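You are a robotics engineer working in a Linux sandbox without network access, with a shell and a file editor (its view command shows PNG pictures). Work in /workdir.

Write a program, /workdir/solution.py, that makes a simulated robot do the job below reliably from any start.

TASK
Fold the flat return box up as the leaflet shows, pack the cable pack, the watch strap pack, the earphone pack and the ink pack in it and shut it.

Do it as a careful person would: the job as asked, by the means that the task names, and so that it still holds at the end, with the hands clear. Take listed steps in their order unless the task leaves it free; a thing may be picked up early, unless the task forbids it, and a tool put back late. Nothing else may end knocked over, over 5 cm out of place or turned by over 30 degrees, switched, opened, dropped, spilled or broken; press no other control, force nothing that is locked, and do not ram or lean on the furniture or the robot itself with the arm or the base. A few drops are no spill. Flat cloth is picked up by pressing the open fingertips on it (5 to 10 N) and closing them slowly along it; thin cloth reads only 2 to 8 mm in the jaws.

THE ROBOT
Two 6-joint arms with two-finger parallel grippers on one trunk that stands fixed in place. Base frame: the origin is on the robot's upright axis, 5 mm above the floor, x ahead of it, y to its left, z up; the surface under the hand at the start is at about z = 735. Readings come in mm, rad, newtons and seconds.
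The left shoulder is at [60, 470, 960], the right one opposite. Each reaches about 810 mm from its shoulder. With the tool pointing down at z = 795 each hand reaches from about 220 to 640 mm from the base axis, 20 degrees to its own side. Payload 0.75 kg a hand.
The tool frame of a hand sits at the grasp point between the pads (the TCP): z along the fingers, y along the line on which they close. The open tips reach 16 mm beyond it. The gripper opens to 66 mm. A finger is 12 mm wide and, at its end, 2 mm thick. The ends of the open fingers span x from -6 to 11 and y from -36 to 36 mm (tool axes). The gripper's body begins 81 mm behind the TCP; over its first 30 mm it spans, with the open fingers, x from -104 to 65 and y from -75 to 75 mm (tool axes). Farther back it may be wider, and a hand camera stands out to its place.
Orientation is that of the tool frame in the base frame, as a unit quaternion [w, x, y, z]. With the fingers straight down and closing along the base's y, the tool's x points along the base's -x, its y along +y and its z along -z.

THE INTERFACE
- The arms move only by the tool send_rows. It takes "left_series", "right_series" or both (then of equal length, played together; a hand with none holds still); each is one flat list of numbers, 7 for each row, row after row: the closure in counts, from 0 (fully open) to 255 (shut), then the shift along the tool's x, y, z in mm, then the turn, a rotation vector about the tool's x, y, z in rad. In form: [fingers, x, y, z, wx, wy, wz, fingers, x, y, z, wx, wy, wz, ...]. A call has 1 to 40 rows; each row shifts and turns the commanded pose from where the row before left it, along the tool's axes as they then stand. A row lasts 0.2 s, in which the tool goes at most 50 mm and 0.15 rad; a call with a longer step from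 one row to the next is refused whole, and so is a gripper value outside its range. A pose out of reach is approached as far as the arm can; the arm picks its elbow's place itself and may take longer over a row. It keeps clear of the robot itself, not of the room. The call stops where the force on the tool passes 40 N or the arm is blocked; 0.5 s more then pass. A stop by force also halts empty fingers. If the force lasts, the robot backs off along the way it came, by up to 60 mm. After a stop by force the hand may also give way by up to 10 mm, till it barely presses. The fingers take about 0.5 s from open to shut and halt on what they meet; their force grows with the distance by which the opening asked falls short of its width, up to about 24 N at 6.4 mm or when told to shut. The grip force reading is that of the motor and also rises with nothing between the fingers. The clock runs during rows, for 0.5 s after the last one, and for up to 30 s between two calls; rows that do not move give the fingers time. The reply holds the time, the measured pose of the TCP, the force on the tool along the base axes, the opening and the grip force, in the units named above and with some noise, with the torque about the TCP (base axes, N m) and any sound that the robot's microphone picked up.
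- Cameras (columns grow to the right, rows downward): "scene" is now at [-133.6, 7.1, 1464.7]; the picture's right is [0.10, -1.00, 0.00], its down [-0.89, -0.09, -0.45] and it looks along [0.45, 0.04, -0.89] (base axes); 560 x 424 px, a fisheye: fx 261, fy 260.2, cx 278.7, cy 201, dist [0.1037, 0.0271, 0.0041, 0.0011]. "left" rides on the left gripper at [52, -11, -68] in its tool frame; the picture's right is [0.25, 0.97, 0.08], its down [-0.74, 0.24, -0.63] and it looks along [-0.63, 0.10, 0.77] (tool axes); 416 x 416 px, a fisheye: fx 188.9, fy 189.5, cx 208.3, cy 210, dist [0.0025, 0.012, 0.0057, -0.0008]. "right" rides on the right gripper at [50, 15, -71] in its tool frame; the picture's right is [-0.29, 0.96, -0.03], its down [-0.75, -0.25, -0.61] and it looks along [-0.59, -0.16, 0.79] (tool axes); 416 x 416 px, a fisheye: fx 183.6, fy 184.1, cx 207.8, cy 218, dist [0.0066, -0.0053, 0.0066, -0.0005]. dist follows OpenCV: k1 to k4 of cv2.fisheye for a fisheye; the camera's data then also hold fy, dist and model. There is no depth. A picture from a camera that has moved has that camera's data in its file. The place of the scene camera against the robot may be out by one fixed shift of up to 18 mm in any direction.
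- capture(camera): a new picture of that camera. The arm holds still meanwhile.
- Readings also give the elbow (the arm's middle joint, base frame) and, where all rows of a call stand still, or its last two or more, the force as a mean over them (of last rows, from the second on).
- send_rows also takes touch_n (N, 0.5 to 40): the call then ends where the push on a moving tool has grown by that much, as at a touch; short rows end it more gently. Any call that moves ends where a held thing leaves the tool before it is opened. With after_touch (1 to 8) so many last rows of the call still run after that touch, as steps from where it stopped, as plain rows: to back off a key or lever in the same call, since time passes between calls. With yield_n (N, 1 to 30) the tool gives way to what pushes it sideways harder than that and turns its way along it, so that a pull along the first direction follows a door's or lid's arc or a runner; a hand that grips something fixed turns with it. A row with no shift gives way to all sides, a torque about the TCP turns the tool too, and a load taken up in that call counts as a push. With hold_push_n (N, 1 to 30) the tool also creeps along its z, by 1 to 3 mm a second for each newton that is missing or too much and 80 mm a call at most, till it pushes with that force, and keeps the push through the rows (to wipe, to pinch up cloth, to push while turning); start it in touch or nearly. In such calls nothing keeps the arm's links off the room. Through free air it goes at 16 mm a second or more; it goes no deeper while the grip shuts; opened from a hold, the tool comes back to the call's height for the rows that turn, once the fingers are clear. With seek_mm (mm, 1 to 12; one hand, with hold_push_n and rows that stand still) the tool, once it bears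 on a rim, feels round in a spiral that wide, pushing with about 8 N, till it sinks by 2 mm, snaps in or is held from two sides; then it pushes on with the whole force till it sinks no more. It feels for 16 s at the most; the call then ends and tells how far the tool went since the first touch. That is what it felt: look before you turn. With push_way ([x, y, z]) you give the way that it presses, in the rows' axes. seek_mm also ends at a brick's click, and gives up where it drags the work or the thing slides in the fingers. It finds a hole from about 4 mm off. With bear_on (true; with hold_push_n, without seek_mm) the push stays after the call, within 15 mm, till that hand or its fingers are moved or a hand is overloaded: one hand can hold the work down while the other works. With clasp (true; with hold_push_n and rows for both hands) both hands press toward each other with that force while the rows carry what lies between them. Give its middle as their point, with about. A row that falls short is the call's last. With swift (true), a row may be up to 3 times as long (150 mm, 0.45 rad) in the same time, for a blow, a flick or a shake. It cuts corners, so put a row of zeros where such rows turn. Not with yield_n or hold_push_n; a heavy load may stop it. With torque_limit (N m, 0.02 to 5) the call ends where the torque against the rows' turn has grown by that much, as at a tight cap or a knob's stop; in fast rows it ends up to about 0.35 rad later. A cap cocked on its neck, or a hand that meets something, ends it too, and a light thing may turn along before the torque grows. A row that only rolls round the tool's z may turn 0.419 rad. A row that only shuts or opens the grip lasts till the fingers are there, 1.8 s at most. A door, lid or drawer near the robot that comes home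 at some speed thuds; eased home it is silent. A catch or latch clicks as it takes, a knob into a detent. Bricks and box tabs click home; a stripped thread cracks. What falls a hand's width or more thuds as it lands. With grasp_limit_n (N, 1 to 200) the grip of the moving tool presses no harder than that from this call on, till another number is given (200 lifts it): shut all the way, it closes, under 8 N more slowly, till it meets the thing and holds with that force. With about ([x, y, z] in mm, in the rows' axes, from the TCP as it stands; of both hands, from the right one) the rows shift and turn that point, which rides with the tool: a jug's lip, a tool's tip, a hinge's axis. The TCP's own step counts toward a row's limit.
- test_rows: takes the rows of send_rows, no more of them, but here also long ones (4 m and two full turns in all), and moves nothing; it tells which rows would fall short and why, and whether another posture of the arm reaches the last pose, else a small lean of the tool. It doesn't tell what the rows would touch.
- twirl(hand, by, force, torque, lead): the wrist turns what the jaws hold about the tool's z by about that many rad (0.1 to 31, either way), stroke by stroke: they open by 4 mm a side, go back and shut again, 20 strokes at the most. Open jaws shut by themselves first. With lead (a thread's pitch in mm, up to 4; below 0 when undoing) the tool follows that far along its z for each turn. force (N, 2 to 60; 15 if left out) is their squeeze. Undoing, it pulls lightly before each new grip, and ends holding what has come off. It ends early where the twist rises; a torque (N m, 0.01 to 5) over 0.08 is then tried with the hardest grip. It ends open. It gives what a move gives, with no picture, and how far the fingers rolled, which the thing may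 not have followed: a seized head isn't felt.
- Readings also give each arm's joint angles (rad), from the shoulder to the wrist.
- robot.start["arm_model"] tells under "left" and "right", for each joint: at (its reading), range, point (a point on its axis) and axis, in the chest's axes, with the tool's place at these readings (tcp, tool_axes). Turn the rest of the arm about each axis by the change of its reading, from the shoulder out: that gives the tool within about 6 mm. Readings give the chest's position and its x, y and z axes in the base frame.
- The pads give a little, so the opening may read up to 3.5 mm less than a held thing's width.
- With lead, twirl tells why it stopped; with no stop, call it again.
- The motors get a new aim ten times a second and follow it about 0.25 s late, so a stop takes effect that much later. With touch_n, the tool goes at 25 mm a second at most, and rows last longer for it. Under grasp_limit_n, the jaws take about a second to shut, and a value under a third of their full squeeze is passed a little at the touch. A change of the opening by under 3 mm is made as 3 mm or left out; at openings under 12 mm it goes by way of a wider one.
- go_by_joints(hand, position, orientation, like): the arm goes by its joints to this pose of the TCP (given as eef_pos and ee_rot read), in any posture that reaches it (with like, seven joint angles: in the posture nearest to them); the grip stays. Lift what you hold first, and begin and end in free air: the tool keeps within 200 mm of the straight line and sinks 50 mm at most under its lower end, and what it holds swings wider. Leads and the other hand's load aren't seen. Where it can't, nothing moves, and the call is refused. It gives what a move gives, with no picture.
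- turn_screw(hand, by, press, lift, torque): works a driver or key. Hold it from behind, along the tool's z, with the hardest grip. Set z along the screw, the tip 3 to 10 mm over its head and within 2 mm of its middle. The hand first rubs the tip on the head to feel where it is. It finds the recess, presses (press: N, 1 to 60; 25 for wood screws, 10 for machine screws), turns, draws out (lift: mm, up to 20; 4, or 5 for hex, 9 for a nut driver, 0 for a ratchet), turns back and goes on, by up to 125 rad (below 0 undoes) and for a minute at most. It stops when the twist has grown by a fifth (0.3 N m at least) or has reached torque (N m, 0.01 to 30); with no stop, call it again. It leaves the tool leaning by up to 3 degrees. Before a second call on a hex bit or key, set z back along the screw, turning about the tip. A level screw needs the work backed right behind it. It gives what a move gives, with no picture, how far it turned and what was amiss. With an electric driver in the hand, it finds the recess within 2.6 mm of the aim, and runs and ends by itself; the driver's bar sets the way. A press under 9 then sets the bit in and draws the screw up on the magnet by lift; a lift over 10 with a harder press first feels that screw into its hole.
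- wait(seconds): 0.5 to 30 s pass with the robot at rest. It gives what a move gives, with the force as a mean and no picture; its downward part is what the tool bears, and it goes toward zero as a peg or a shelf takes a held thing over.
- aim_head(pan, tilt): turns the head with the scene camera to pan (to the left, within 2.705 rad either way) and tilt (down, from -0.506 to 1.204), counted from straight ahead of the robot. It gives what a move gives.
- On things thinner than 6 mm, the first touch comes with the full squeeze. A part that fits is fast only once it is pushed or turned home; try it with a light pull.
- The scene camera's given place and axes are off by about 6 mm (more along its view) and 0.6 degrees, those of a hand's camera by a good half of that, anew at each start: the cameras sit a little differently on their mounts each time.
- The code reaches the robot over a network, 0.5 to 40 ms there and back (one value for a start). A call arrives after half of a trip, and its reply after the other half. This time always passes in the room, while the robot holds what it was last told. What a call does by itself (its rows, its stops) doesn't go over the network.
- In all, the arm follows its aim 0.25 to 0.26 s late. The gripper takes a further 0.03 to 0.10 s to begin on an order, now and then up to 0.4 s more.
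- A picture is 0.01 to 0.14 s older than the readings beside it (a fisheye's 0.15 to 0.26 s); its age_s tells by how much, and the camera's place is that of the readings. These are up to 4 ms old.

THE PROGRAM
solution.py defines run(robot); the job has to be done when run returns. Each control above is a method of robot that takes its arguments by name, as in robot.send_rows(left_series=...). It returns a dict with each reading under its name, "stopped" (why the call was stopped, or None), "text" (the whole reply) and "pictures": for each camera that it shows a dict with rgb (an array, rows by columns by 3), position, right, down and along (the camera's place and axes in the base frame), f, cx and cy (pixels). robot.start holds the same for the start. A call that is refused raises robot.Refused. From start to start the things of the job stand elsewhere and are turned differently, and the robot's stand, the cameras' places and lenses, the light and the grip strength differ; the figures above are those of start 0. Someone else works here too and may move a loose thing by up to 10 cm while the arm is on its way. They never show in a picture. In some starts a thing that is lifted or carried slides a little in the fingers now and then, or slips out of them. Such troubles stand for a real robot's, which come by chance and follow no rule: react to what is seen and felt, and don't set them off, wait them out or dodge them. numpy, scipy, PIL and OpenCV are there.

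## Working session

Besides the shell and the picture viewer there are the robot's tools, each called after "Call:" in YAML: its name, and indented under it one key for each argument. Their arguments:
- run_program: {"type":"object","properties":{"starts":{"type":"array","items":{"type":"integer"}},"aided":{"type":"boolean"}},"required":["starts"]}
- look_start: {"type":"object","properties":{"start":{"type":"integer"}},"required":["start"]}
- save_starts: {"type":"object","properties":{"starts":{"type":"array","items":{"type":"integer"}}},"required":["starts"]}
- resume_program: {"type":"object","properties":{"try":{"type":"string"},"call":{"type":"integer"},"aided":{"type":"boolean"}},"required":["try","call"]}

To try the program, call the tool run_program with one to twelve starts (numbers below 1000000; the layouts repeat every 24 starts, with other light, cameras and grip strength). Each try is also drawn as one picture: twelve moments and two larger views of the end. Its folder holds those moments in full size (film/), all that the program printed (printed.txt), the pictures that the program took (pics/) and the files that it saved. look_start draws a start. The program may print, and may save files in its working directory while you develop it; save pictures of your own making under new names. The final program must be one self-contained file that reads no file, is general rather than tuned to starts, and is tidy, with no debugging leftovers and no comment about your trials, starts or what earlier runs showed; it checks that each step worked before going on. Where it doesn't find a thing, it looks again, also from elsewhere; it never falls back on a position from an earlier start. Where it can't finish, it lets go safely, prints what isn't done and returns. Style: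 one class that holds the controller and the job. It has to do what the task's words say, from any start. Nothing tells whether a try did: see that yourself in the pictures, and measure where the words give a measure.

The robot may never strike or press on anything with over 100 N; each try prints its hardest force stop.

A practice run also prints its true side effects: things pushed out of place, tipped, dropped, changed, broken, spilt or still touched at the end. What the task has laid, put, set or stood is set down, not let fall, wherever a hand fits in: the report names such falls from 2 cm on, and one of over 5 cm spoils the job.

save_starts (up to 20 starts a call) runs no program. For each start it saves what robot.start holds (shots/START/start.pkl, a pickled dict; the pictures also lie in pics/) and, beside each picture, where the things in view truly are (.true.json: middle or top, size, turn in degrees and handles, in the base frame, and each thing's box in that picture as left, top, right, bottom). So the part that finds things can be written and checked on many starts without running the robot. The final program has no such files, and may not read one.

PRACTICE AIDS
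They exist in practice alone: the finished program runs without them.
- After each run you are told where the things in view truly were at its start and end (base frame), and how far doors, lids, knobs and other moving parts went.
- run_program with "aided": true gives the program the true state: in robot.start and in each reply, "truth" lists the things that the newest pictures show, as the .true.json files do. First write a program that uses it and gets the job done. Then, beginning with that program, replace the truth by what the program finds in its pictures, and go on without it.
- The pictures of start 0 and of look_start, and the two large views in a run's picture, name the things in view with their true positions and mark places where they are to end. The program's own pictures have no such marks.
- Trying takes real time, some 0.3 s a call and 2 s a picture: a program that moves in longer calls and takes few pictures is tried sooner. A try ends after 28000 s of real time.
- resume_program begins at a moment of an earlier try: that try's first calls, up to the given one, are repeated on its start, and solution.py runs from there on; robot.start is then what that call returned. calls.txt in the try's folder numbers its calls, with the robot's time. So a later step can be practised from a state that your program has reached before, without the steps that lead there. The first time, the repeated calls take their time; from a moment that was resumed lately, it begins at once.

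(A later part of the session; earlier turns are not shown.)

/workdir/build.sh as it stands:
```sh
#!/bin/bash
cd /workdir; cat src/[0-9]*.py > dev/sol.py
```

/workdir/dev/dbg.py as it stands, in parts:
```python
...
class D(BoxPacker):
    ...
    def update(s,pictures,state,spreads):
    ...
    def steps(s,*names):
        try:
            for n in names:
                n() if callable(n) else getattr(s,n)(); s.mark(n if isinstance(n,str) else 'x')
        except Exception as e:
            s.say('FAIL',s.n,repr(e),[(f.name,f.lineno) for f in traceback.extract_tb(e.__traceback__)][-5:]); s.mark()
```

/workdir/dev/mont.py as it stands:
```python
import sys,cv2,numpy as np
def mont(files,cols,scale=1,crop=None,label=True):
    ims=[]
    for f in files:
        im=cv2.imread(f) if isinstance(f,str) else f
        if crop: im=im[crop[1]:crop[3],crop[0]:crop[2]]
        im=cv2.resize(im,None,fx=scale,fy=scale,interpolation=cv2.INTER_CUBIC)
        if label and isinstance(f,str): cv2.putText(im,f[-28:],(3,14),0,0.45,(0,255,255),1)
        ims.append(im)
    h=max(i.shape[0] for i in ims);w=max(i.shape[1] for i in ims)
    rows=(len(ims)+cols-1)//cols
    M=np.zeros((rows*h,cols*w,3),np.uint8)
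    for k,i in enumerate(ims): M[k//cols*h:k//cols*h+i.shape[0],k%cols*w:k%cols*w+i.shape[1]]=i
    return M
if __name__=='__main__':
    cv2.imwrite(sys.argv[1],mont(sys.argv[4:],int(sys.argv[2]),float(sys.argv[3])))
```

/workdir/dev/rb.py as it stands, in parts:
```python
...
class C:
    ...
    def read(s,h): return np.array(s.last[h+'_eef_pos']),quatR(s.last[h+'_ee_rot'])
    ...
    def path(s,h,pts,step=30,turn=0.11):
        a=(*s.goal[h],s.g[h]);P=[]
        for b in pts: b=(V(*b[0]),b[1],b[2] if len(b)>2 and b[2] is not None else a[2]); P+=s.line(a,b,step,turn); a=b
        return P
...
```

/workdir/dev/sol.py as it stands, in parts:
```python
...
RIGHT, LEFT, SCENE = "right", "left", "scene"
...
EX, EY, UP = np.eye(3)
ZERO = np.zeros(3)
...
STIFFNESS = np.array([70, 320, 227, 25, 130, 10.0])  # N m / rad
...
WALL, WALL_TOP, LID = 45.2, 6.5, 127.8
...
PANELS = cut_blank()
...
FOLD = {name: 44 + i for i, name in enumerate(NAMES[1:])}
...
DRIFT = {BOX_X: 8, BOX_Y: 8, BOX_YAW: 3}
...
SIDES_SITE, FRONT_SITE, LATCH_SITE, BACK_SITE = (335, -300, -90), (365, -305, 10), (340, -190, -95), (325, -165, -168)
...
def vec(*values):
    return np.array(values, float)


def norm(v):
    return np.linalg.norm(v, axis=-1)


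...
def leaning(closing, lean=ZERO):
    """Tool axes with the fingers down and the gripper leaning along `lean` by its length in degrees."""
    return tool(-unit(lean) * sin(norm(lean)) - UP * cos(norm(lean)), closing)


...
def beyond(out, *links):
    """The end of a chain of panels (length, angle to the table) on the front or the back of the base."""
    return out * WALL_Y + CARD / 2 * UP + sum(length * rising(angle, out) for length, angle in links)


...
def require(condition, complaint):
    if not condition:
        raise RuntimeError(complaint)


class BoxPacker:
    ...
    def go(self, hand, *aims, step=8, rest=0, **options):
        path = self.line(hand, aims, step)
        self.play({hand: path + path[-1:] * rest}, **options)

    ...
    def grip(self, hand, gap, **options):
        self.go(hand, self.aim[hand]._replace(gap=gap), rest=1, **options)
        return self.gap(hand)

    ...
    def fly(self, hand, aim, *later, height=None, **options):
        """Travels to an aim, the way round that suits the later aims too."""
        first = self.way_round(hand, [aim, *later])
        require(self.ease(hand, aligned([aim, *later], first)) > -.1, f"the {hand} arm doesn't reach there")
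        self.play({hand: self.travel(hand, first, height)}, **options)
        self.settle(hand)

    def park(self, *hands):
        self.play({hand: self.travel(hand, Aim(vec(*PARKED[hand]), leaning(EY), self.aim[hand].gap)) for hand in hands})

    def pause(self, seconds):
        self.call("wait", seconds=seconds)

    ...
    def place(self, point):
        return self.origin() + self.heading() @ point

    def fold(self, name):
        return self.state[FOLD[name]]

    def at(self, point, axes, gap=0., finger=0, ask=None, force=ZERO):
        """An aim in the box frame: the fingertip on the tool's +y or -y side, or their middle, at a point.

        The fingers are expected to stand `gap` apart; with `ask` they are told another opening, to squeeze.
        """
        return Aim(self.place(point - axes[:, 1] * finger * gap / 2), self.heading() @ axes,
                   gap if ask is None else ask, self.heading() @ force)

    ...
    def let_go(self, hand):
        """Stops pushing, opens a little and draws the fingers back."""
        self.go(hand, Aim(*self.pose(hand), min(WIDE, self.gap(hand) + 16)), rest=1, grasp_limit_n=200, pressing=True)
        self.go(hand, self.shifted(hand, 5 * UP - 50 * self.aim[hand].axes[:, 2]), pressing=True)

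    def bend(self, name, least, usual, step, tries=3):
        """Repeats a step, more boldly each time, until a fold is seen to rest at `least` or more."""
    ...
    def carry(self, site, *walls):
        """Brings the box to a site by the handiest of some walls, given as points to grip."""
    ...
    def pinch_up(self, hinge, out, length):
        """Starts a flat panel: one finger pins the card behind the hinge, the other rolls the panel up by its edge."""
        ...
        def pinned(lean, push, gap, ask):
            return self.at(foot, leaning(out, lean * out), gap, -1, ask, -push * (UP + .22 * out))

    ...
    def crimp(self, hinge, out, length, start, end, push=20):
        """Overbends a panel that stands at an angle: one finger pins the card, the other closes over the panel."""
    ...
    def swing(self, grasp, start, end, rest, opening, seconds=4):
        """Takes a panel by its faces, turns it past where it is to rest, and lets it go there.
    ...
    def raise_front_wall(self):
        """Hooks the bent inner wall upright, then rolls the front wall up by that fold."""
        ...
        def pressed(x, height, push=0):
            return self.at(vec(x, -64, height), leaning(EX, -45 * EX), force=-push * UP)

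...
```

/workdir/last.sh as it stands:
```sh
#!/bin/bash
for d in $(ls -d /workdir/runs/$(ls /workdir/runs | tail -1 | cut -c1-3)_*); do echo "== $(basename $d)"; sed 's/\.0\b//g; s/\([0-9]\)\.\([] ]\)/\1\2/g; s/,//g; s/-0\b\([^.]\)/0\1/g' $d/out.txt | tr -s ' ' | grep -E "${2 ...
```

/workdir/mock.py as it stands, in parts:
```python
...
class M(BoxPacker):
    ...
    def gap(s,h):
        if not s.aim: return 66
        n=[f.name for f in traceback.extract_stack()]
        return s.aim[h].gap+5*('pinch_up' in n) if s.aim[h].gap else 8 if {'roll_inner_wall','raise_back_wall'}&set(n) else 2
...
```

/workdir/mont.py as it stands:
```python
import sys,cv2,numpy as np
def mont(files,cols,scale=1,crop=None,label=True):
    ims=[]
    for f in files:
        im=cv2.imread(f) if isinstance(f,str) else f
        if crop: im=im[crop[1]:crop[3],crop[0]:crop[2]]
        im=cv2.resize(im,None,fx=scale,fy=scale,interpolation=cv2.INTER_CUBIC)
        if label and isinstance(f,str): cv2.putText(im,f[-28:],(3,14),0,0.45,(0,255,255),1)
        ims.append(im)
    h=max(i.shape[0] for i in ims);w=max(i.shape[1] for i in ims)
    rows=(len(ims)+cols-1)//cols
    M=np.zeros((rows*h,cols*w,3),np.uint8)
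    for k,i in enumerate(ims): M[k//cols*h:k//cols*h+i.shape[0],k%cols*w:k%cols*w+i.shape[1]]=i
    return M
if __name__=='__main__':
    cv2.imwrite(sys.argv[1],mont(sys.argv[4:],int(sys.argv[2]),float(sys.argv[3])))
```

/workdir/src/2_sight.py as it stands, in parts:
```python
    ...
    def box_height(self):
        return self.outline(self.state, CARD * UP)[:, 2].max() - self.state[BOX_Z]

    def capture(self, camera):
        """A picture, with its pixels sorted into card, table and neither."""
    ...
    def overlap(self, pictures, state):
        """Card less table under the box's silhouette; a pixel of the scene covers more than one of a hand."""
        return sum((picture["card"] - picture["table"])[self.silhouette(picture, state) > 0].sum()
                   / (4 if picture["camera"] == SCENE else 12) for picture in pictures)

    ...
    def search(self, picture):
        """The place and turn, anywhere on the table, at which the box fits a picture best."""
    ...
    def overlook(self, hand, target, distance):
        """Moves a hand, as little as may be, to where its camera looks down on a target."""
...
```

```bash
cd /workdir && ./last.sh; python3 mont.py v/a.png 3 1 runs/084_start7/p0{222,281,311}_right.jpg 2>/dev/null || python3 mont.py v/a.png 3 1 runs/084_start7/p0{222,281,309}_right.jpg
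```

```text
== 085_start7
224 447s [ 364 -304 10] e 0 1 0 100/11 rbe=0(-38) lbe=-1(-11)
 225 pinch_up r [ 0.7 -168.3 4.3] e [ 1 0 -1] g 56.1 0 F [1 0 1] iw0 wt-0
 227 pinch_up r [ -0.4 -164.8 0.3] e [0 -1 0] g 56.1 1 F [ 1 -2 3] iw0 wt-0
 228 pinch_up r [ -0.3 -164.7 0.5] e [0 -3 0] g 56.5 2 F [ 1 -3 -3] iw0 wt-0
 229 pinch_up r [ -0.5 -164.8 0.6] e [0 0 0] g 56.3 1 F [ 5 -5 3] iw0 wt0
 230 pinch_up r [ -0.8 -164.4 0.6] e [-1 -2 0] g 53.5 9 F [ 6 -8 10] iw0 wt0
 231 pinch_up r [ -1 -163.5 10.2] e [0 0 -1] g 53 9 F [ 7 -9 11] iw6 wt6
 232 pinch_up r [ -1.1 -158.8 24.2] e [0 -1 0] g 51.9 6 F [ 2 -11 24] iw15 wt16
 233 pinch_up r [ -1.6 -150.4 35.1] e [-1 -1 0] g 50.2 4 F [ 2 -11 27] iw32 wt18
 234 pinch_up r [ -1.5 -161.4 17.7] e [-1 -1 0] g 49.9 4 F [ 5 -6 3] iw16 wt6
 235 pinch_up r [ -0.6 -163.1 19.6] e [0 2 1] g 55.9 0 F [ 1 0 -2] iw13 wt5
237 468s [ 364 -303 10] e -1 2 0 93/11 wt=-1(5) iw=19 lfe=84(89) lbe=-1(-11)
 238 pinch_up r [ -0.3 -169.7 4.9] e [0 -2 -1] g 55.9 0 F [0 0 2] iw13 wt5
 241 pinch_up r [ 0.7 -162.8 1.2] e [1 1 1] g 55.9 0 F [ 2 0 -1] iw13 wt5
 242 pinch_up r [ 0.8 -161.7 1.7] e [ 1 0 1] g 56.1 1 F [ 2 -1 -3] iw13 wt5
 243 pinch_up r [ -0.5 -161.7 0.6] e [-1 0 0] g 56.8 2 F [ 4 -5 -1] iw14 wt6
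 244 pinch_up r [ -0.9 -161.4 0.7] e [-2 -2 0] g 52.1 6 F [ 6 -10 5] iw14 wt6
 245 pinch_up r [ -0.9 -161.5 1.2] e [-2 -5 0] g 49.1 7 F [ 6 -12 6] iw15 wt6
 246 pinch_up r [ -2.7 -159.6 10.1] e [-1 0 -1] g 47.7 4 F [ 3 -9 16] iw24 wt11
 247 pinch_up r [ -3.3 -151 22.4] e [-2 2 -1] g 42.9 0 F [ 2 -9 21] iw12 wt4
 248 pinch_up r [ -3.2 -143.5 31.7] e [-2 1 -1] g 41.8 0 F [ 1 -9 25] iw12 wt4
 249 pinch_up r [ -1.8 -153.8 17.3] e [-1 3 0] g 45.3 0 F [ 2 -2 6] iw12 wt4
 250 pinch_up r [ -0.8 -160.4 20.4] e [0 2 1] g 52.4 0 F [ 2 1 -3] iw12 wt4
252 488s [ 363 -303 10] e -1 3 0 93/7 wt=-1(4) iw=16 lfe=84(89) lbe=-1(-11)
```

```bash
cd /workdir && python3 - <<'E'
def sub(f,*pairs):
    s=open('src/'+f).read()
    for a,b in zip(pairs[::2],pairs[1::2]):
        if isinstance(a,tuple):
            i=s.index(a[0]); j=s.index(a[1],i+1) if a[1] else len(s); s=s[:i]+b+s[j:]
        else:
            assert s.count(a)==1,(s.count(a),a); s=s.replace(a,b)
    open('src/'+f,'w').write(s)
import inspect
open('ed.py','w').write('''def sub(f,*pairs):
    import glob; f=glob.glob('/workdir/src/%s*'%f)[0]; s=open(f).read()
    for a,b in zip(pairs[::2],pairs[1::2]):
        if isinstance(a,tuple):
            i=s.index(a[0]); j=s.index(a[1],i+1) if a[1] else len(s); s=s[:i]+b+s[j:]
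        else:
            assert s.count(a)==1,(s.count(a),a); s=s.replace(a,b)
    open(f,'w').write(s)
''')
E
python3 - <<'E'
import sys; sys.path.insert(0,'/workdir')
from ed import sub
sub(1,'''        self.way[hand] = np.clip(self.way[hand] + (q - self.wanted[hand]) / .001, -1, 1)
        self.wanted[hand], self.aim[hand] = q, aim
''','''        driven = q + torque / STIFFNESS
        self.way[hand] = np.clip(self.way[hand] + (driven - self.driven[hand]) / .001, -1, 1)
        self.wanted[hand], self.driven[hand], self.aim[hand] = q, driven, aim
''','q + torque / STIFFNESS + lead','driven + lead')
sub(0,'''        self.aim = {hand''','''        self.driven = dict(self.wanted)
        self.aim = {hand''')
sub(2,('    def survey(','    # -----'),'''    def scan(self, pictures, state, names):
        """The state with each of some folds at the angle, of all that it can have, that fits best."""
        for slot in map(FOLD.get, names):
            trials = [state + change * np.eye(len(state))[slot] for change in range(-136, 137, 8)
                      if -50 < state[slot] + change < 125]
            state = max(trials, key=lambda trial: self.overlap(pictures, trial) - norm(trial - state) / 8)
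        return state

    def survey(self, folds=(), focus=ZERO):
        """Finds the box and its folds anew; `folds` holds the angles expected of those just worked on."""
        spreads = dict(DRIFT)
        for name, angle in dict(folds).items():
            self.state[FOLD[name]], spreads[FOLD[name]] = angle, 12
        for slot in (*DRIFT, *FOLD.values()):
            self.doubt[slot, slot] += spreads.get(slot, 1.5 if abs(self.state[slot]) > 5 else .3) ** 2
        for attempt in range(3):
            self.overlook(RIGHT, self.place(focus), 150 + max(45, self.box_height()) + 60 * attempt)
            pictures = [self.capture(RIGHT)]
            if self.update(pictures, self.scan(pictures, self.state, folds), spreads):
                return
            self.park(RIGHT)
            pictures.append(self.capture(SCENE))
            spreads.update({slot: 12 for slot in FOLD.values() if attempt})
            for slot in spreads:
                self.doubt[slot, slot] += 30 ** 2
            if self.update(pictures, self.scan(pictures, self.search(pictures[1]), FOLD if attempt else folds), spreads):
                return
        raise RuntimeError("the box isn't to be made out")

''')
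sub(3,('    def bend(','    def lean_away'),'''    def bend(self, name, least, usual, step, tries=3, others=()):
        """Repeats a step, more boldly each time, until a fold is seen to rest at `least` or more.

        The step leaves this fold at about `usual`, and `others` holds further folds that it changes.
        """
        for attempt in range(tries):
            if self.fold(name) >= least:
                return
            expected = {name: usual, **dict(others)}
            try:
                step(attempt)
            except (RuntimeError, self.robot.Refused) as trouble:
                print(f"{name}: {trouble}")
                self.let_go(RIGHT)
                expected = {panel: self.fold(panel) for panel in expected}
            self.survey(expected, PANELS[name].hinge * (0, .5, 0))
        require(self.fold(name) >= least - 4, f"the {name} doesn't stay folded")

''',
'''        self.bend(name, 83, 88, lambda attempt: self.crimp(*panel, min(70, self.fold(name)), 154 + 6 * attempt, 24))''',
'''        self.bend(name, 82, 88, lambda attempt: self.crimp(*panel, min(70, self.fold(name)), 150 + 6 * attempt),
                  others={f"{side} front ear": -10, f"{side} back ear": -10})''',
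"def rolled(angle, push=26, slack=0):","def rolled(angle, push=22, slack=0):",
"None if slack else squeeze)","None if slack else squeeze - 3 * (angle > 30))",
"[pinned(2.4, 26, span, span), pinned(2.4, 26, span - 1, squeeze)]","[pinned(2.4, 22, span, span), pinned(2.4, 22, span - 1, squeeze)]",
"pinned(2.4, 26, span - 3","pinned(2.4, 22, span - 3",
"[rolled(41, 22), rolled(34, 18), rolled(27, 14), rolled(22, 10), rolled(22, 6, 4), rolled(22, 0, 4)]","[rolled(40), rolled(32), rolled(24, 22, 4), rolled(24, 10, 4), rolled(24, 0, 4)]",
'''        self.pause(seconds)
        self.go(RIGHT, *[grasp''','''        self.pause(seconds)
        require(self.gap(RIGHT) > 1, "the card slipped from the fingers")
        self.go(RIGHT, *[grasp''',
('    def raise_front_wall','    def roll_inner_wall'),'''    def raise_front_wall(self):
        """Slips a finger under the lifted inner wall, takes the front wall behind it by its faces and turns it up."""
        def under(y, z, lean, gap=22):
            return self.at(vec(0, y, z), leaning(-EY, -lean * EY), gap, 1)

        def raised(angle, gap=0, back=0, push=0):
            return self.at(beyond(-EY, (38 + back, angle)), leaning(-EY, (angle - 90) * EY), gap, force=-push * UP)

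        deep = [under(-144, 15, 52), under(-142, 25, 62), under(-108, 25, 62), under(-108, 27, 62, 6)]
        forth = [raised(angle, push=3) for angle in (40, 55, 70, 85)]
        self.fly(RIGHT, under(-171, 6, 45, 32), *deep, *forth)
        self.go(RIGHT, under(-166, 3, 45, 32), under(-146, 3, 45, 28), *deep, step=5)
        require(self.grip(RIGHT, 0) > 1, "the card isn't in the fingers")
        self.go(RIGHT, *forth, raised(65), raised(45), step=6)
        self.grip(RIGHT, 28)
        self.go(RIGHT, raised(45, 28, 72), step=15)

    def bend_inner_wall(self):
        def grasp(angle, gap, back):
            wall, top = self.fold("front wall"), self.fold("front wall") + self.fold("wall top")
            return self.at(beyond(-EY, (WALL, wall), (WALL_TOP, top), (18 + back, top + angle)),
                           leaning(-EY, (top + angle - 90) * EY), gap)

        self.swing(grasp, self.fold("inner wall"), 90, 45, 36, 1)

''',
'''        panel = -117.5 * EY, -EY, 46.5
''','',
('''        self.bend("inner wall", 10''','''    def raise_back_wall'''),'''        self.bend("inner wall", 8, 16, lambda attempt: self.pinch_up(-117.5 * EY, -EY, 46.5), 6)
        self.bend("front wall", 28, 42, lambda attempt: self.raise_front_wall(), others={"inner wall": 9})
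        self.bend("inner wall", 30, 44, lambda attempt: self.bend_inner_wall(), others={"front wall": 42})
        self.bend("front wall", 83, 90, lock, others={"wall top": 80, "inner wall": 100})

''',
'''            self.state[FOLD["wall top"]], self.state[FOLD["inner wall"]] = 80, 100
''','',
'''                self.park(LEFT)
                self.carry(FRONT_SITE''','''                self.park(LEFT)
                if self.fold("wall top") > 20:
                    self.survey({"front wall": 52, "wall top": 33, "inner wall": 74})
                self.carry(FRONT_SITE''',
"pressed(-70, 43, 24)","pressed(-70, 43, 22)","pressed(-70, 42, 32)","pressed(-70, 42, 27)")
E
./build.sh; python3 mock.py 4; cat > solution.py <<'E'
import sys; sys.path.insert(0,'/workdir/dev')
from dbg import *
def run(robot):
    c=D(robot); c.steps('prepare','fold_sides'); c.verbose=['roll_inner_wall','press_tabs_home']; c.watch=['front wall','wall top','inner wall']; c.steps('fold_front','fold_back')
E
```

```text
4 552 [] park -0.07 l:apart overlook -0.01 r:apart swing -0.06 r:apart press_tabs_home -0.08 l:apart
```

Call:
run_program:
  starts: [20,10]
  aided: true

```text
start 20: the program ran to its end; ended at 346 s after 171 calls; force stops 0; side effects: goods tray was pushed out of place; flat box lid is still touched; picture: runs/086_start20/film.png
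truly, at the start (base frame, mm): flat return box middle [358.0, -400.0, 732.0], turned -163.0 degrees; cable pack middle [387.0, 53.0, 743.0], turned -94.0 degrees; flat return box inside top [359.0, -402.0, 734.0], turned -163.0 degrees; watch strap pack middle [454.0, 55.0, 743.0], turned 179.0 degrees; earphone pack middle [350.0, -51.0, 744.0], turned 62.0 degrees; ink pack middle [420.0, -100.0, 743.0], turned 18.0 degrees; flat return box front wall middle [332.0, -312.0, 732.0], turned to -0.0 degrees (shut 90.0, open 0.0); flat return box right side middle [254.0, -432.0, 732.0], turned to 0.0 degrees (shut 90.0, open 0.0); flat return box wall top middle [324.0, -288.0, 732.0], turned to -0.0 degrees (shut 90.0, open 0.0); flat return box back wall middle [385.0, -488.0, 732.0], turned to -0.0 degrees (shut 90.0, open 0.0); flat return box left side middle [463.0, -369.0, 732.0], turned to 0.0 degrees (shut 90.0, open 0.0); flat return box right front ear middle [227.0, -342.0, 732.0], turned to -0.0 degrees (shut 90.0, open 0.0); flat return box inner wall middle [317.0, -263.0, 732.0], turned to 0.0 degrees (shut 90.0, open 0.0); flat return box left front ear middle [435.0, -278.0, 732.0], turned to -0.0 degrees (shut 90.0, open 0.0); flat return box right back ear middle [281.0, -519.0, 732.0], turned to 0.0 degrees (shut 90.0, open 0.0); flat return box left back ear middle [489.0, -456.0, 732.0], turned to 0.0 degrees (shut 90.0, open 0.0)
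truly, at the end (base frame, mm): flat return box middle [368.0, -306.0, 732.0], turned 10.0 degrees; cable pack middle [344.0, 249.0, 743.0], turned -97.0 degrees; flat return box inside top [367.0, -305.0, 734.0], turned 10.0 degrees; watch strap pack middle [411.0, 247.0, 743.0], turned 178.0 degrees; earphone pack middle [305.0, 146.0, 744.0], turned 59.0 degrees; ink pack middle [374.0, 95.0, 743.0], turned 17.0 degrees; flat return box lid middle [337.0, -131.0, 732.0], turned to 0.0 degrees (shut 90.0, open 0.0); flat return box back wall middle [352.0, -216.0, 732.0], turned to -0.0 degrees (shut 90.0, open 0.0); flat return box left lid wing middle [239.0, -145.0, 732.0], turned to 0.1 degrees (shut 90.0, open 0.0); flat return box left back ear middle [245.0, -235.0, 732.0], turned to 0.4 degrees (shut 90.0, open 0.0); flat return box lid flap middle [323.0, -50.0, 732.0], turned to 0.0 degrees (shut 90.0, open 0.0); flat return box right lid wing middle [434.0, -111.0, 732.0], turned to 0.1 degrees (shut 90.0, open 0.0); flat return box right back ear middle [446.0, -202.0, 754.0], turned to -18.2 degrees (shut 90.0, open 0.0); flat return box front wall middle [383.0, -397.0, 732.0], turned to 0.1 degrees (shut 90.0, open 0.0); flat return box left side middle [260.0, -325.0, 732.0], turned to 0.1 degrees (shut 90.0, open 0.0); flat return box right front ear middle [437.0, -361.0, 756.0], turned to 89.6 degrees (shut 90.0, open 0.0)
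truly, parts that move: flat return box front wall turns from 90 (shut) to 0 (open) degrees: -0 at the start, -0 to 0.1 on the way, 0.1 at the end; flat return box right side turns from 90 (shut) to 0 (open) degrees: 0 at the start, 0 to 148.7 on the way, 88.4 at the end; flat return box wall top turns from 90 (shut) to 0 (open) degrees: -0 at the start, -0 to -0 on the way, -0 at the end; flat return box back wall turns from 90 (shut) to 0 (open) degrees: -0 at the start, -0.1 to 0.3 on the way, -0 at the end; flat return box left side turns from 90 (shut) to 0 (open) degrees: 0 at the start, 0 to 0.4 on the way, 0.1 at the end; flat return box right front ear turns from 90 (shut) to 0 (open) degrees: -0 at the start, -37.6 to 153.1 on the way, 89.6 at the end; flat return box inner wall turns from 90 (shut) to 0 (open) degrees: 0 at the start, 0 to 0 on the way, -0 at the end; flat return box left front ear turns from 90 (shut) to 0 (open) degrees: -0 at the start, -0 to 0.1 on the way, 0.1 at the end

start 10: the program ran to its end; ended at 396 s after 222 calls; force stops 1, the hardest at 40 N; side effects: goods tray was pushed out of place; flat box lid is still touched; picture: runs/086_start10/film.png
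truly, at the start (base frame, mm): flat return box middle [336.0, -281.0, 734.0], turned -57.0 degrees; cable pack middle [353.0, 91.0, 745.0], turned 114.0 degrees; flat return box inside top [337.0, -280.0, 736.0], turned -57.0 degrees; watch strap pack middle [392.0, 7.0, 746.0], turned 148.0 degrees; earphone pack middle [290.0, 37.0, 746.0], turned -76.0 degrees; ink pack middle [322.0, -28.0, 746.0], turned -178.0 degrees; flat return box right side middle [395.0, -373.0, 734.0], turned to 0.0 degrees (shut 90.0, open 0.0); flat return box right front ear middle [315.0, -424.0, 734.0], turned to -0.0 degrees (shut 90.0, open 0.0); goods tray middle [339.0, 31.0, 739.0], turned -66.0 degrees; flat return box right back ear middle [471.0, -323.0, 734.0], turned to 0.0 degrees (shut 90.0, open 0.0); flat return box front wall middle [258.0, -331.0, 734.0], turned to -0.0 degrees (shut 90.0, open 0.0); flat return box wall top middle [237.0, -345.0, 734.0], turned to -0.0 degrees (shut 90.0, open 0.0); flat return box back wall middle [413.0, -231.0, 734.0], turned to -0.0 degrees (shut 90.0, open 0.0); flat return box inner wall middle [215.0, -359.0, 734.0], turned to 0.0 degrees (shut 90.0, open 0.0); flat return box right lid wing middle [541.0, -266.0, 734.0], turned to 0.0 degrees (shut 90.0, open 0.0); flat return box left side middle [277.0, -189.0, 734.0], turned to 0.0 degrees (shut 90.0, open 0.0)
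truly, at the end (base frame, mm): flat return box middle [372.0, -303.0, 734.0], turned 9.0 degrees; cable pack middle [342.0, 217.0, 745.0], turned 113.0 degrees; flat return box inside top [372.0, -301.0, 736.0], turned 9.0 degrees; watch strap pack middle [378.0, 133.0, 746.0], turned 146.0 degrees; earphone pack middle [277.0, 165.0, 746.0], turned -78.0 degrees; ink pack middle [308.0, 100.0, 746.0], turned -180.0 degrees; flat return box lid middle [344.0, -127.0, 734.0], turned to 0.1 degrees (shut 90.0, open 0.0); flat return box back wall middle [358.0, -212.0, 734.0], turned to -0.1 degrees (shut 90.0, open 0.0); flat return box left lid wing middle [246.0, -140.0, 734.0], turned to 0.2 degrees (shut 90.0, open 0.0); flat return box lid flap middle [331.0, -46.0, 734.0], turned to 0.0 degrees (shut 90.0, open 0.0); flat return box left back ear middle [250.0, -230.0, 735.0], turned to 0.6 degrees (shut 90.0, open 0.0); flat return box right lid wing middle [442.0, -109.0, 734.0], turned to 0.1 degrees (shut 90.0, open 0.0); flat return box right back ear middle [448.0, -199.0, 756.0], turned to -6.0 degrees (shut 90.0, open 0.0); flat return box front wall middle [387.0, -394.0, 734.0], turned to 0.2 degrees (shut 90.0, open 0.0); flat return box left side middle [265.0, -320.0, 734.0], turned to 0.1 degrees (shut 90.0, open 0.0); flat return box right front ear middle [442.0, -359.0, 759.0], turned to 89.6 degrees (shut 90.0, open 0.0)
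truly, parts that move: flat return box right side turns from 90 (shut) to 0 (open) degrees: 0 at the start, 0 to 144.2 on the way, 85.7 at the end; flat return box right front ear turns from 90 (shut) to 0 (open) degrees: -0 at the start, -17.8 to 153.2 on the way, 89.6 at the end; flat return box right back ear turns from 90 (shut) to 0 (open) degrees: 0 at the start, -18.2 to 0.1 on the way, -6 at the end; flat return box front wall turns from 90 (shut) to 0 (open) degrees: -0 at the start, -0 to 0.2 on the way, 0.2 at the end; flat return box wall top turns from 90 (shut) to 0 (open) degrees: -0 at the start, -0.1 to -0 on the way, -0.1 at the end; flat return box back wall turns from 90 (shut) to 0 (open) degrees: -0 at the start, -0.1 to 0.1 on the way, -0.1 at the end; flat return box inner wall turns from 90 (shut) to 0 (open) degrees: 0 at the start, 0 to 0 on the way, -0 at the end; flat return box right lid wing turns from 90 (shut) to 0 (open) degrees: 0 at the start, 0 to 0.1 on the way, 0.1 at the end
```

```bash
cd /workdir && ./last.sh
```

```text
== 086_start10
55 91s [ 331 -283 -57] e 0 0 0 163/0
MARK 55 prepare 91
64 107s [ 325 -271 -60] e 0 0 0 165/1 rs=-1(0)
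74 124s [ 321 -264 -61] e 0 0 0 153/1 rs=6(6)
84 141s [ 317 -248 -65] e 0 0 0 150/2 rs=5(6)
93 157s [ 313 -236 -67] e 0 0 0 146/4 rs=22(23)
100 171s [ 308 -221 -68] e 0 0 0 140/3 rs=37(38)
107 186s [ 310 -219 -68] e 1 0 0 140/1 rs=70(68)
115 213s [ 309 -216 -68] e 1 0 0 141/1 rs=86(86) rfe=-5(-6) rbe=-5(-6)
122 225s [ 335 -297 -90] e 0 1 0 162/0
132 242s [ 336 -309 -89] e 0 -1 0 149/0 ls=1(0)
142 258s [ 335 -323 -88] e 0 0 0 158/2 ls=0(0)
152 275s [ 336 -335 -87] e 0 -1 0 158/0 ls=0(0)
 >> 159 pinch_up stopped in row 1 (right hand): the force on the tool passed its limit at 40 N (the readings are from after the stop)
left side: a hand ran into something
163 290s [ 337 -346 -85] e -1 0 0 148/0 ls=0(0)
173 307s [ 338 -354 -84] e 0 1 0 160/0 ls=0(0)
183 324s [ 338 -358 -83] e 0 0 0 159/1 ls=1(0)
FAIL 183 RuntimeError("the left side doesn't stay folded") [('steps' 68) ('fold_sides' 1008) ('fold_side' 982) ('bend' 858) ('require' 222)]
191 339s [ 367 -305 9] e -1 0 0 200/0
198 354s [ 366 -304 9] e 0 1 0 176/0
210 382s [ 365 -304 9] e -2 1 0 170/0 rfe=89(90)
left front ear: the right arm doesn't reach there
214 386s [ 366 -304 9] e -1 1 0 174/0 lfe=-0
left front ear: the right arm doesn't reach there
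218 391s [ 366 -304 9] e -1 1 0 173/0 lfe=-0
left front ear: the right arm doesn't reach there
222 395s [ 366 -304 9] e -1 1 0 174/0 lfe=-0
FAIL 222 RuntimeError("the left front ear doesn't stay folded") [('steps' 68) ('fold_front' 1101) ('fold_ear' 1019) ('bend' 858) ('require' 222)]
== 086_start20
62 104s [ 356 -399 -163] e 0 0 0 202/0
MARK 62 prepare 104
68 119s [ 415 -278 -164] e 0 -1 0 172/0
79 141s [ 418 -276 -164] e 2 2 0 205/0 rs=21(22)
85 155s [ 418 -275 -164] e 0 0 0 205/3 rs=40(42)
92 170s [ 421 -274 -164] e 1 0 0 207/0 rs=67(68)
99 197s [ 423 -273 -164] e 0 1 0 239/2 rs=89(88) rfe=-18(-18) rbe=-19(-18)
105 215s [ 332 -300 -90] e 0 0 0 184/2
115 232s [ 331 -316 -88] e 0 0 0 179/8 ls=48(0)
122 246s [ 329 -319 -88] e 0 0 0 167/5 ls=51(0)
129 261s [ 327 -324 -88] e 0 0 0 165/1 ls=50(0)
134 275s [ 326 -330 -88] e -1 -1 0 166/3 ls=48(0)
FAIL 134 RuntimeError("the left side doesn't stay folded") [('steps' 68) ('fold_sides' 1008) ('fold_side' 984) ('bend' 858) ('require' 222)]
141 289s [ 365 -303 10] e 0 1 0 159/31 ls=48(0)
148 304s [ 365 -305 9] e -1 1 0 149/16 ls=42(0)
159 332s [ 365 -305 10] e -1 0 0 129/15 ls=42(0) rfe=87(90)
left front ear: the right arm doesn't reach there
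163 336s [ 365 -304 10] e -1 1 0 128/16 ls=43(0) lfe=-3
left front ear: the right arm doesn't reach there
167 341s [ 365 -305 10] e -1 0 0 127/14 ls=42(0) lfe=-2
left front ear: the right arm doesn't reach there
171 345s [ 364 -305 10] e -1 0 0 129/16 ls=43(0) lfe=-2
FAIL 171 RuntimeError("the left front ear doesn't stay folded") [('steps' 68) ('fold_front' 1101) ('fold_ear' 1019) ('bend' 858) ('require' 222)]
```

```bash
cd /workdir; ls; wc -l src/*.py; cat src/0_head.py
```

```text
build.sh
cal.pkl
cal4.pkl
dev
ed.py
geo.py
last.sh
mock.py
mont.py
mosaic.npy
pics
runs
shots
solution.py
src
start0
t1.py
t10.py
t11.py
t12.py
t13.py
t2.py
t3.py
t4.py
t5.py
t6.py
t7.py
t8.py
t9.py
truth.py
v
  244 src/0_head.py
  242 src/1_arms.py
  348 src/2_sight.py
  345 src/3_folding.py
   32 src/4_packing.py
   10 src/5_job.py
 1221 total
"""Folds the flat return box, puts the four packs in it and shuts it.

Lengths are mm, forces N, joint angles rad and all other angles degrees.
The box frame lies under the middle of the base: x to the right side, y to the lid, z up.
"""
import re
from collections import namedtuple

import cv2
import numpy as np
from scipy.ndimage import map_coordinates
from scipy.spatial.transform import Rotation

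RIGHT, LEFT, SCENE = "right", "left", "scene"
HANDS = (RIGHT, LEFT)
MIRROR = {RIGHT: 1, LEFT: -1}
EX, EY, UP = np.eye(3)
ZERO = np.zeros(3)

# The gripper: fingertips beyond the TCP, widest opening, and points of its body from the fingertips.
TIP, WIDE = 16.0, 66.0
BODY = np.array([(0, 0, 0), (0, 0, -50), (-104, 20, -105), (-104, -20, -105), (70, 0, -90),
                 (0, 75, -97), (0, -75, -97), (0, 0, -150), (0, 0, -216)], float)
CAMERA = np.array([50, 0, -87.0])
JOINTS = [0, 1, 3, 4, 5, 6]
STIFFNESS = np.array([70, 320, 227, 25, 130, 10.0])  # N m / rad
FRICTION = np.array([2.5, 9.5, 9.5, 5, 3, 3.5]) / 1000  # rad by which a joint trails its command

# What a hand is to do: the point between its fingertips, its axes, its opening and its push.
Aim = namedtuple("Aim", "tip axes gap force", defaults=(ZERO,))
Panel = namedtuple("Panel", "parent hinge out outline")

CARD = 3.0
SIDE_X, WALL_Y, EAR_Y, LID_X = 86.5, 69.0, 65.6, 82.2
WALL, WALL_TOP, LID = 45.2, 6.5, 127.8


def cut_blank():
    """The panels of the flat blank, each after the panel that it is hinged on."""
    def whole(half):
        return half + [(-x, y) for x, y in half[::-1]]

    panels = {
        "base": (None, (0, 0), (0, 1), whole([(86.5, -69), (86.5, 69)])),
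        "front wall": ("base", (0, -69), (0, -1), whole([(87.7, -114.2), (87.7, -69)])),
        "wall top": ("front wall", (0, -114.2), (0, -1), whole([(83.5, -120.7), (83.5, -114.2)])),
        "inner wall": ("wall top", (0, -120.7), (0, -1), whole(
            [(31, -165.3), (33, -168.3), (62, -168.3), (64, -165.3), (80.5, -165.3), (83.2, -120.7)])),
        "back wall": ("base", (0, 69), (0, 1), whole([(86.5, 69), (86.5, 114.2)])),
        "lid": ("back wall", (0, 114.2), (0, 1), whole([(82.2, 114.2), (82.2, 242)])),
        "flap": ("lid", (0, 242), (0, 1), whole([(77.5, 242), (65.3, 279)])),
    }
    pairs = {
        "side": ("base", (86.5, 0), (1, 0), [(86.5, -65.6), (131.5, -65.6), (131.5, 65.6), (86.5, 65.6)]),
        "front ear": ("side", (110, -65.6), (0, -1),
                      [(89.3, -65.6), (89.3, -125.4), (120.3, -125.4), (129.6, -106), (129.7, -65.6)]),
        "back ear": ("side", (110, 65.6), (0, 1),
                     [(129.7, 65.6), (129.6, 98.5), (120.3, 118.3), (89.3, 118.3), (89.3, 65.6)]),
        "wing": ("lid", (82.2, 180), (1, 0), [(82.2, 120), (90, 123), (97, 127.5), (103, 134),
                                              (111.3, 146), (119, 161), (119, 221), (82.2, 235.5)]),
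    }
    for name, (parent, hinge, out, outline) in pairs.items():
        for side, sign in MIRROR.items():
            flip = np.array([sign, 1])
            panels[f"{side} {name}"] = (f"{side} side" if parent == "side" else parent,
                                        hinge * flip, out * flip, (outline * flip)[::sign])
    return {name: Panel(parent, np.r_[hinge, CARD / 2], np.r_[out, 0.0], np.array(outline, float))
            for name, (parent, hinge, out, outline) in panels.items()}


PANELS = cut_blank()
NAMES = list(PANELS)

# The estimate that all pictures refine. For an arm: joint offsets, shift and tilt of its base,
# shift and turn of its camera. Then the scene camera's shift and turn, the box and its folds.
SLOTS = {RIGHT: slice(0, 17), LEFT: slice(17, 34), SCENE: slice(34, 40)}
BOX_X, BOX_Y, BOX_Z, BOX_YAW = range(40, 44)
FOLD = {name: 44 + i for i, name in enumerate(NAMES[1:])}
ARM_DOUBT = [.03, .02, .02, .06, .04, .06, 5, 5, 2, .008, .008, 2.5, 2.5, 2.5, .004, .004, .004]
FIRST_DOUBT = 2 * ARM_DOUBT + [10] * 3 + [.008] * 3 + [30, 30, 15, 10] + [.2] * len(FOLD)
DRIFT = {BOX_X: 8, BOX_Y: 8, BOX_YAW: 3}

# Places in the base frame: the middle of the right arm's part of the table, where the hands wait,
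# and where the box is put (x, y, yaw) so that the arms reach the part that is folded next.
TABLE, TABLE_Z = (400, -260), 738
PARKED = {RIGHT: (340, -470, 960), LEFT: (300, 270, 960)}
SIDES_SITE, FRONT_SITE, LATCH_SITE, BACK_SITE = (335, -300, -90), (365, -305, 10), (340, -190, -95), (325, -165, -168)
DRAG_SITE, RELAY = (430, -260), (290, -12)

TRAY, TRAY_HEIGHT, TRAY_FLOOR = (182, 240), 12, 4

# A pack's colour is log(red / green) and log(green / blue), counted from grey; GREY is counted from the card.
Pack = namedtuple("Pack", "name colour size corner")
GREY = (-.15, -.27)
PACKS = (Pack("cable pack", (-.9, .69), (35, 65), (-1, 1)), Pack("watch strap pack", (.57, .82), (31, 68), (1, 1)),
         Pack("earphone pack", (-.65, -.48), (43, 52), (1, -1)), Pack("ink pack", (.37, -.68), (37, 51), (-1, -1)))


def vec(*values):
    return np.array(values, float)


def norm(v):
    return np.linalg.norm(v, axis=-1)


def unit(v):
    return v / (norm(v)[..., None] + 1e-12)


def sin(angle):
    return np.sin(np.radians(angle))


def cos(angle):
    return np.cos(np.radians(angle))


def bearing(x, y):
    return np.degrees(np.arctan2(y, x))


def wrap(angle, period=360):
    return (angle + period / 2) % period - period / 2


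def rotation(vector):
    return cv2.Rodrigues(np.asarray(vector, float))[0]


def rotation_vector(matrix):
    return Rotation.from_matrix(matrix).as_rotvec()


def turn(axis, angle):
    return rotation(axis * np.radians(angle))


def tool(along, closing):
    """Tool axes from the way that the fingers point and the line on which they close."""
    z = unit(along)
    y = unit(closing - z * (z @ closing))
    return np.c_[np.cross(y, z), y, z]


def leaning(closing, lean=ZERO):
    """Tool axes with the fingers down and the gripper leaning along `lean` by its length in degrees."""
    return tool(-unit(lean) * sin(norm(lean)) - UP * cos(norm(lean)), closing)


def flipped(aim):
    return aim._replace(axes=aim.axes * (-1, -1, 1))


def aligned(aims, last):
    """The aims, each with the gripper the same way round as in the one before."""
    result = []
    for aim in aims:
        last = aim if np.sum((aim.axes * last.axes)[:, :2]) > 0 else flipped(aim)
        result.append(last)
    return result


def rising(angle, out=EY):
    return out * cos(angle) + UP * sin(angle)


def beyond(out, *links):
    """The end of a chain of panels (length, angle to the table) on the front or the back of the base."""
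    return out * WALL_Y + CARD / 2 * UP + sum(length * rising(angle, out) for length, angle in links)


def lid_point(wall, lid, reach, inward=0):
    return beyond(EY, (WALL, wall), (reach, wall + lid), (inward, wall + lid + 90))


def grid(reach, step):
    """Level points around the origin, as an image."""
    ticks = np.arange(-reach, reach + 1, step, dtype=float)
    return np.stack(np.meshgrid(ticks, ticks, [0.], indexing="ij"), -1)[:, :, 0]


def project(picture, points):
    """Pixels of points that are given in the axes of a fisheye camera."""
    radius = np.hypot(points[..., 0], points[..., 1]) + 1e-9
    angle = np.arctan2(radius, points[..., 2])
    scale = angle * np.polyval([*picture["dist"][::-1], 1], angle ** 2) / radius
    return points[..., :2] * scale[..., None] * (picture["f"], picture["fy"]) + (picture["cx"], picture["cy"])


def sample(image, pixels):
    return map_coordinates(image, [pixels[..., 1], pixels[..., 0]], order=1)


def climb(score, start, spreads):
    """Searches some slots of a vector for the best score near its start, in ever smaller strides."""
    values, best = start, score(start)
    for stride in (2, 1, .5, .25):
        for _ in range(6):
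            before = best
            for slot, spread in spreads.items():
                for sign in (1, -1):
                    trial = values.copy()
                    trial[slot] += sign * stride * spread
                    value = score(trial) - sum(((trial[k] - start[k]) / spreads[k]) ** 2 for k in spreads)
                    if value > best:
                        values, best = trial, value
                        break
            if best == before:
                break
    return values


def border(block, margin=0, along=(-.4, -.3, -.2, -.1, 0, .1, .2, .3, .4)):
    """Points along the four sides of a level rectangle (x, y, z, yaw, width, length)."""
    points = vec(*[turn(UP, side) @ (.5, part, 0) for side in (0, 90, 180, 270) for part in along])
    return block[:3] + points * (block[4] + 2 * margin, block[5] + 2 * margin, 0) @ turn(UP, block[3]).T


def require(condition, complaint):
    if not condition:
        raise RuntimeError(complaint)


class BoxPacker:
    """The controller of both arms, what the cameras know of the box, and the job."""

    def __init__(self, robot):
        self.robot = robot
        self.reply = robot.start
        self.state = np.zeros(len(FIRST_DOUBT))
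        self.state[BOX_Z] = TABLE_Z
        self.doubt = np.diag(np.square(FIRST_DOUBT))
        self.hues = {}
        self.measure_arms()
        self.trace_outlines()
        self.lead = {hand: np.zeros((2, 6)) for hand in HANDS}
        self.way = {hand: np.zeros(6) for hand in HANDS}
        self.wanted = {hand: self.joints(hand) for hand in HANDS}
        self.driven = dict(self.wanted)
        self.aim = {hand: Aim(*self.pose(hand), WIDE) for hand in HANDS}
        self.command = {hand: self.reading(hand) for hand in HANDS}
```

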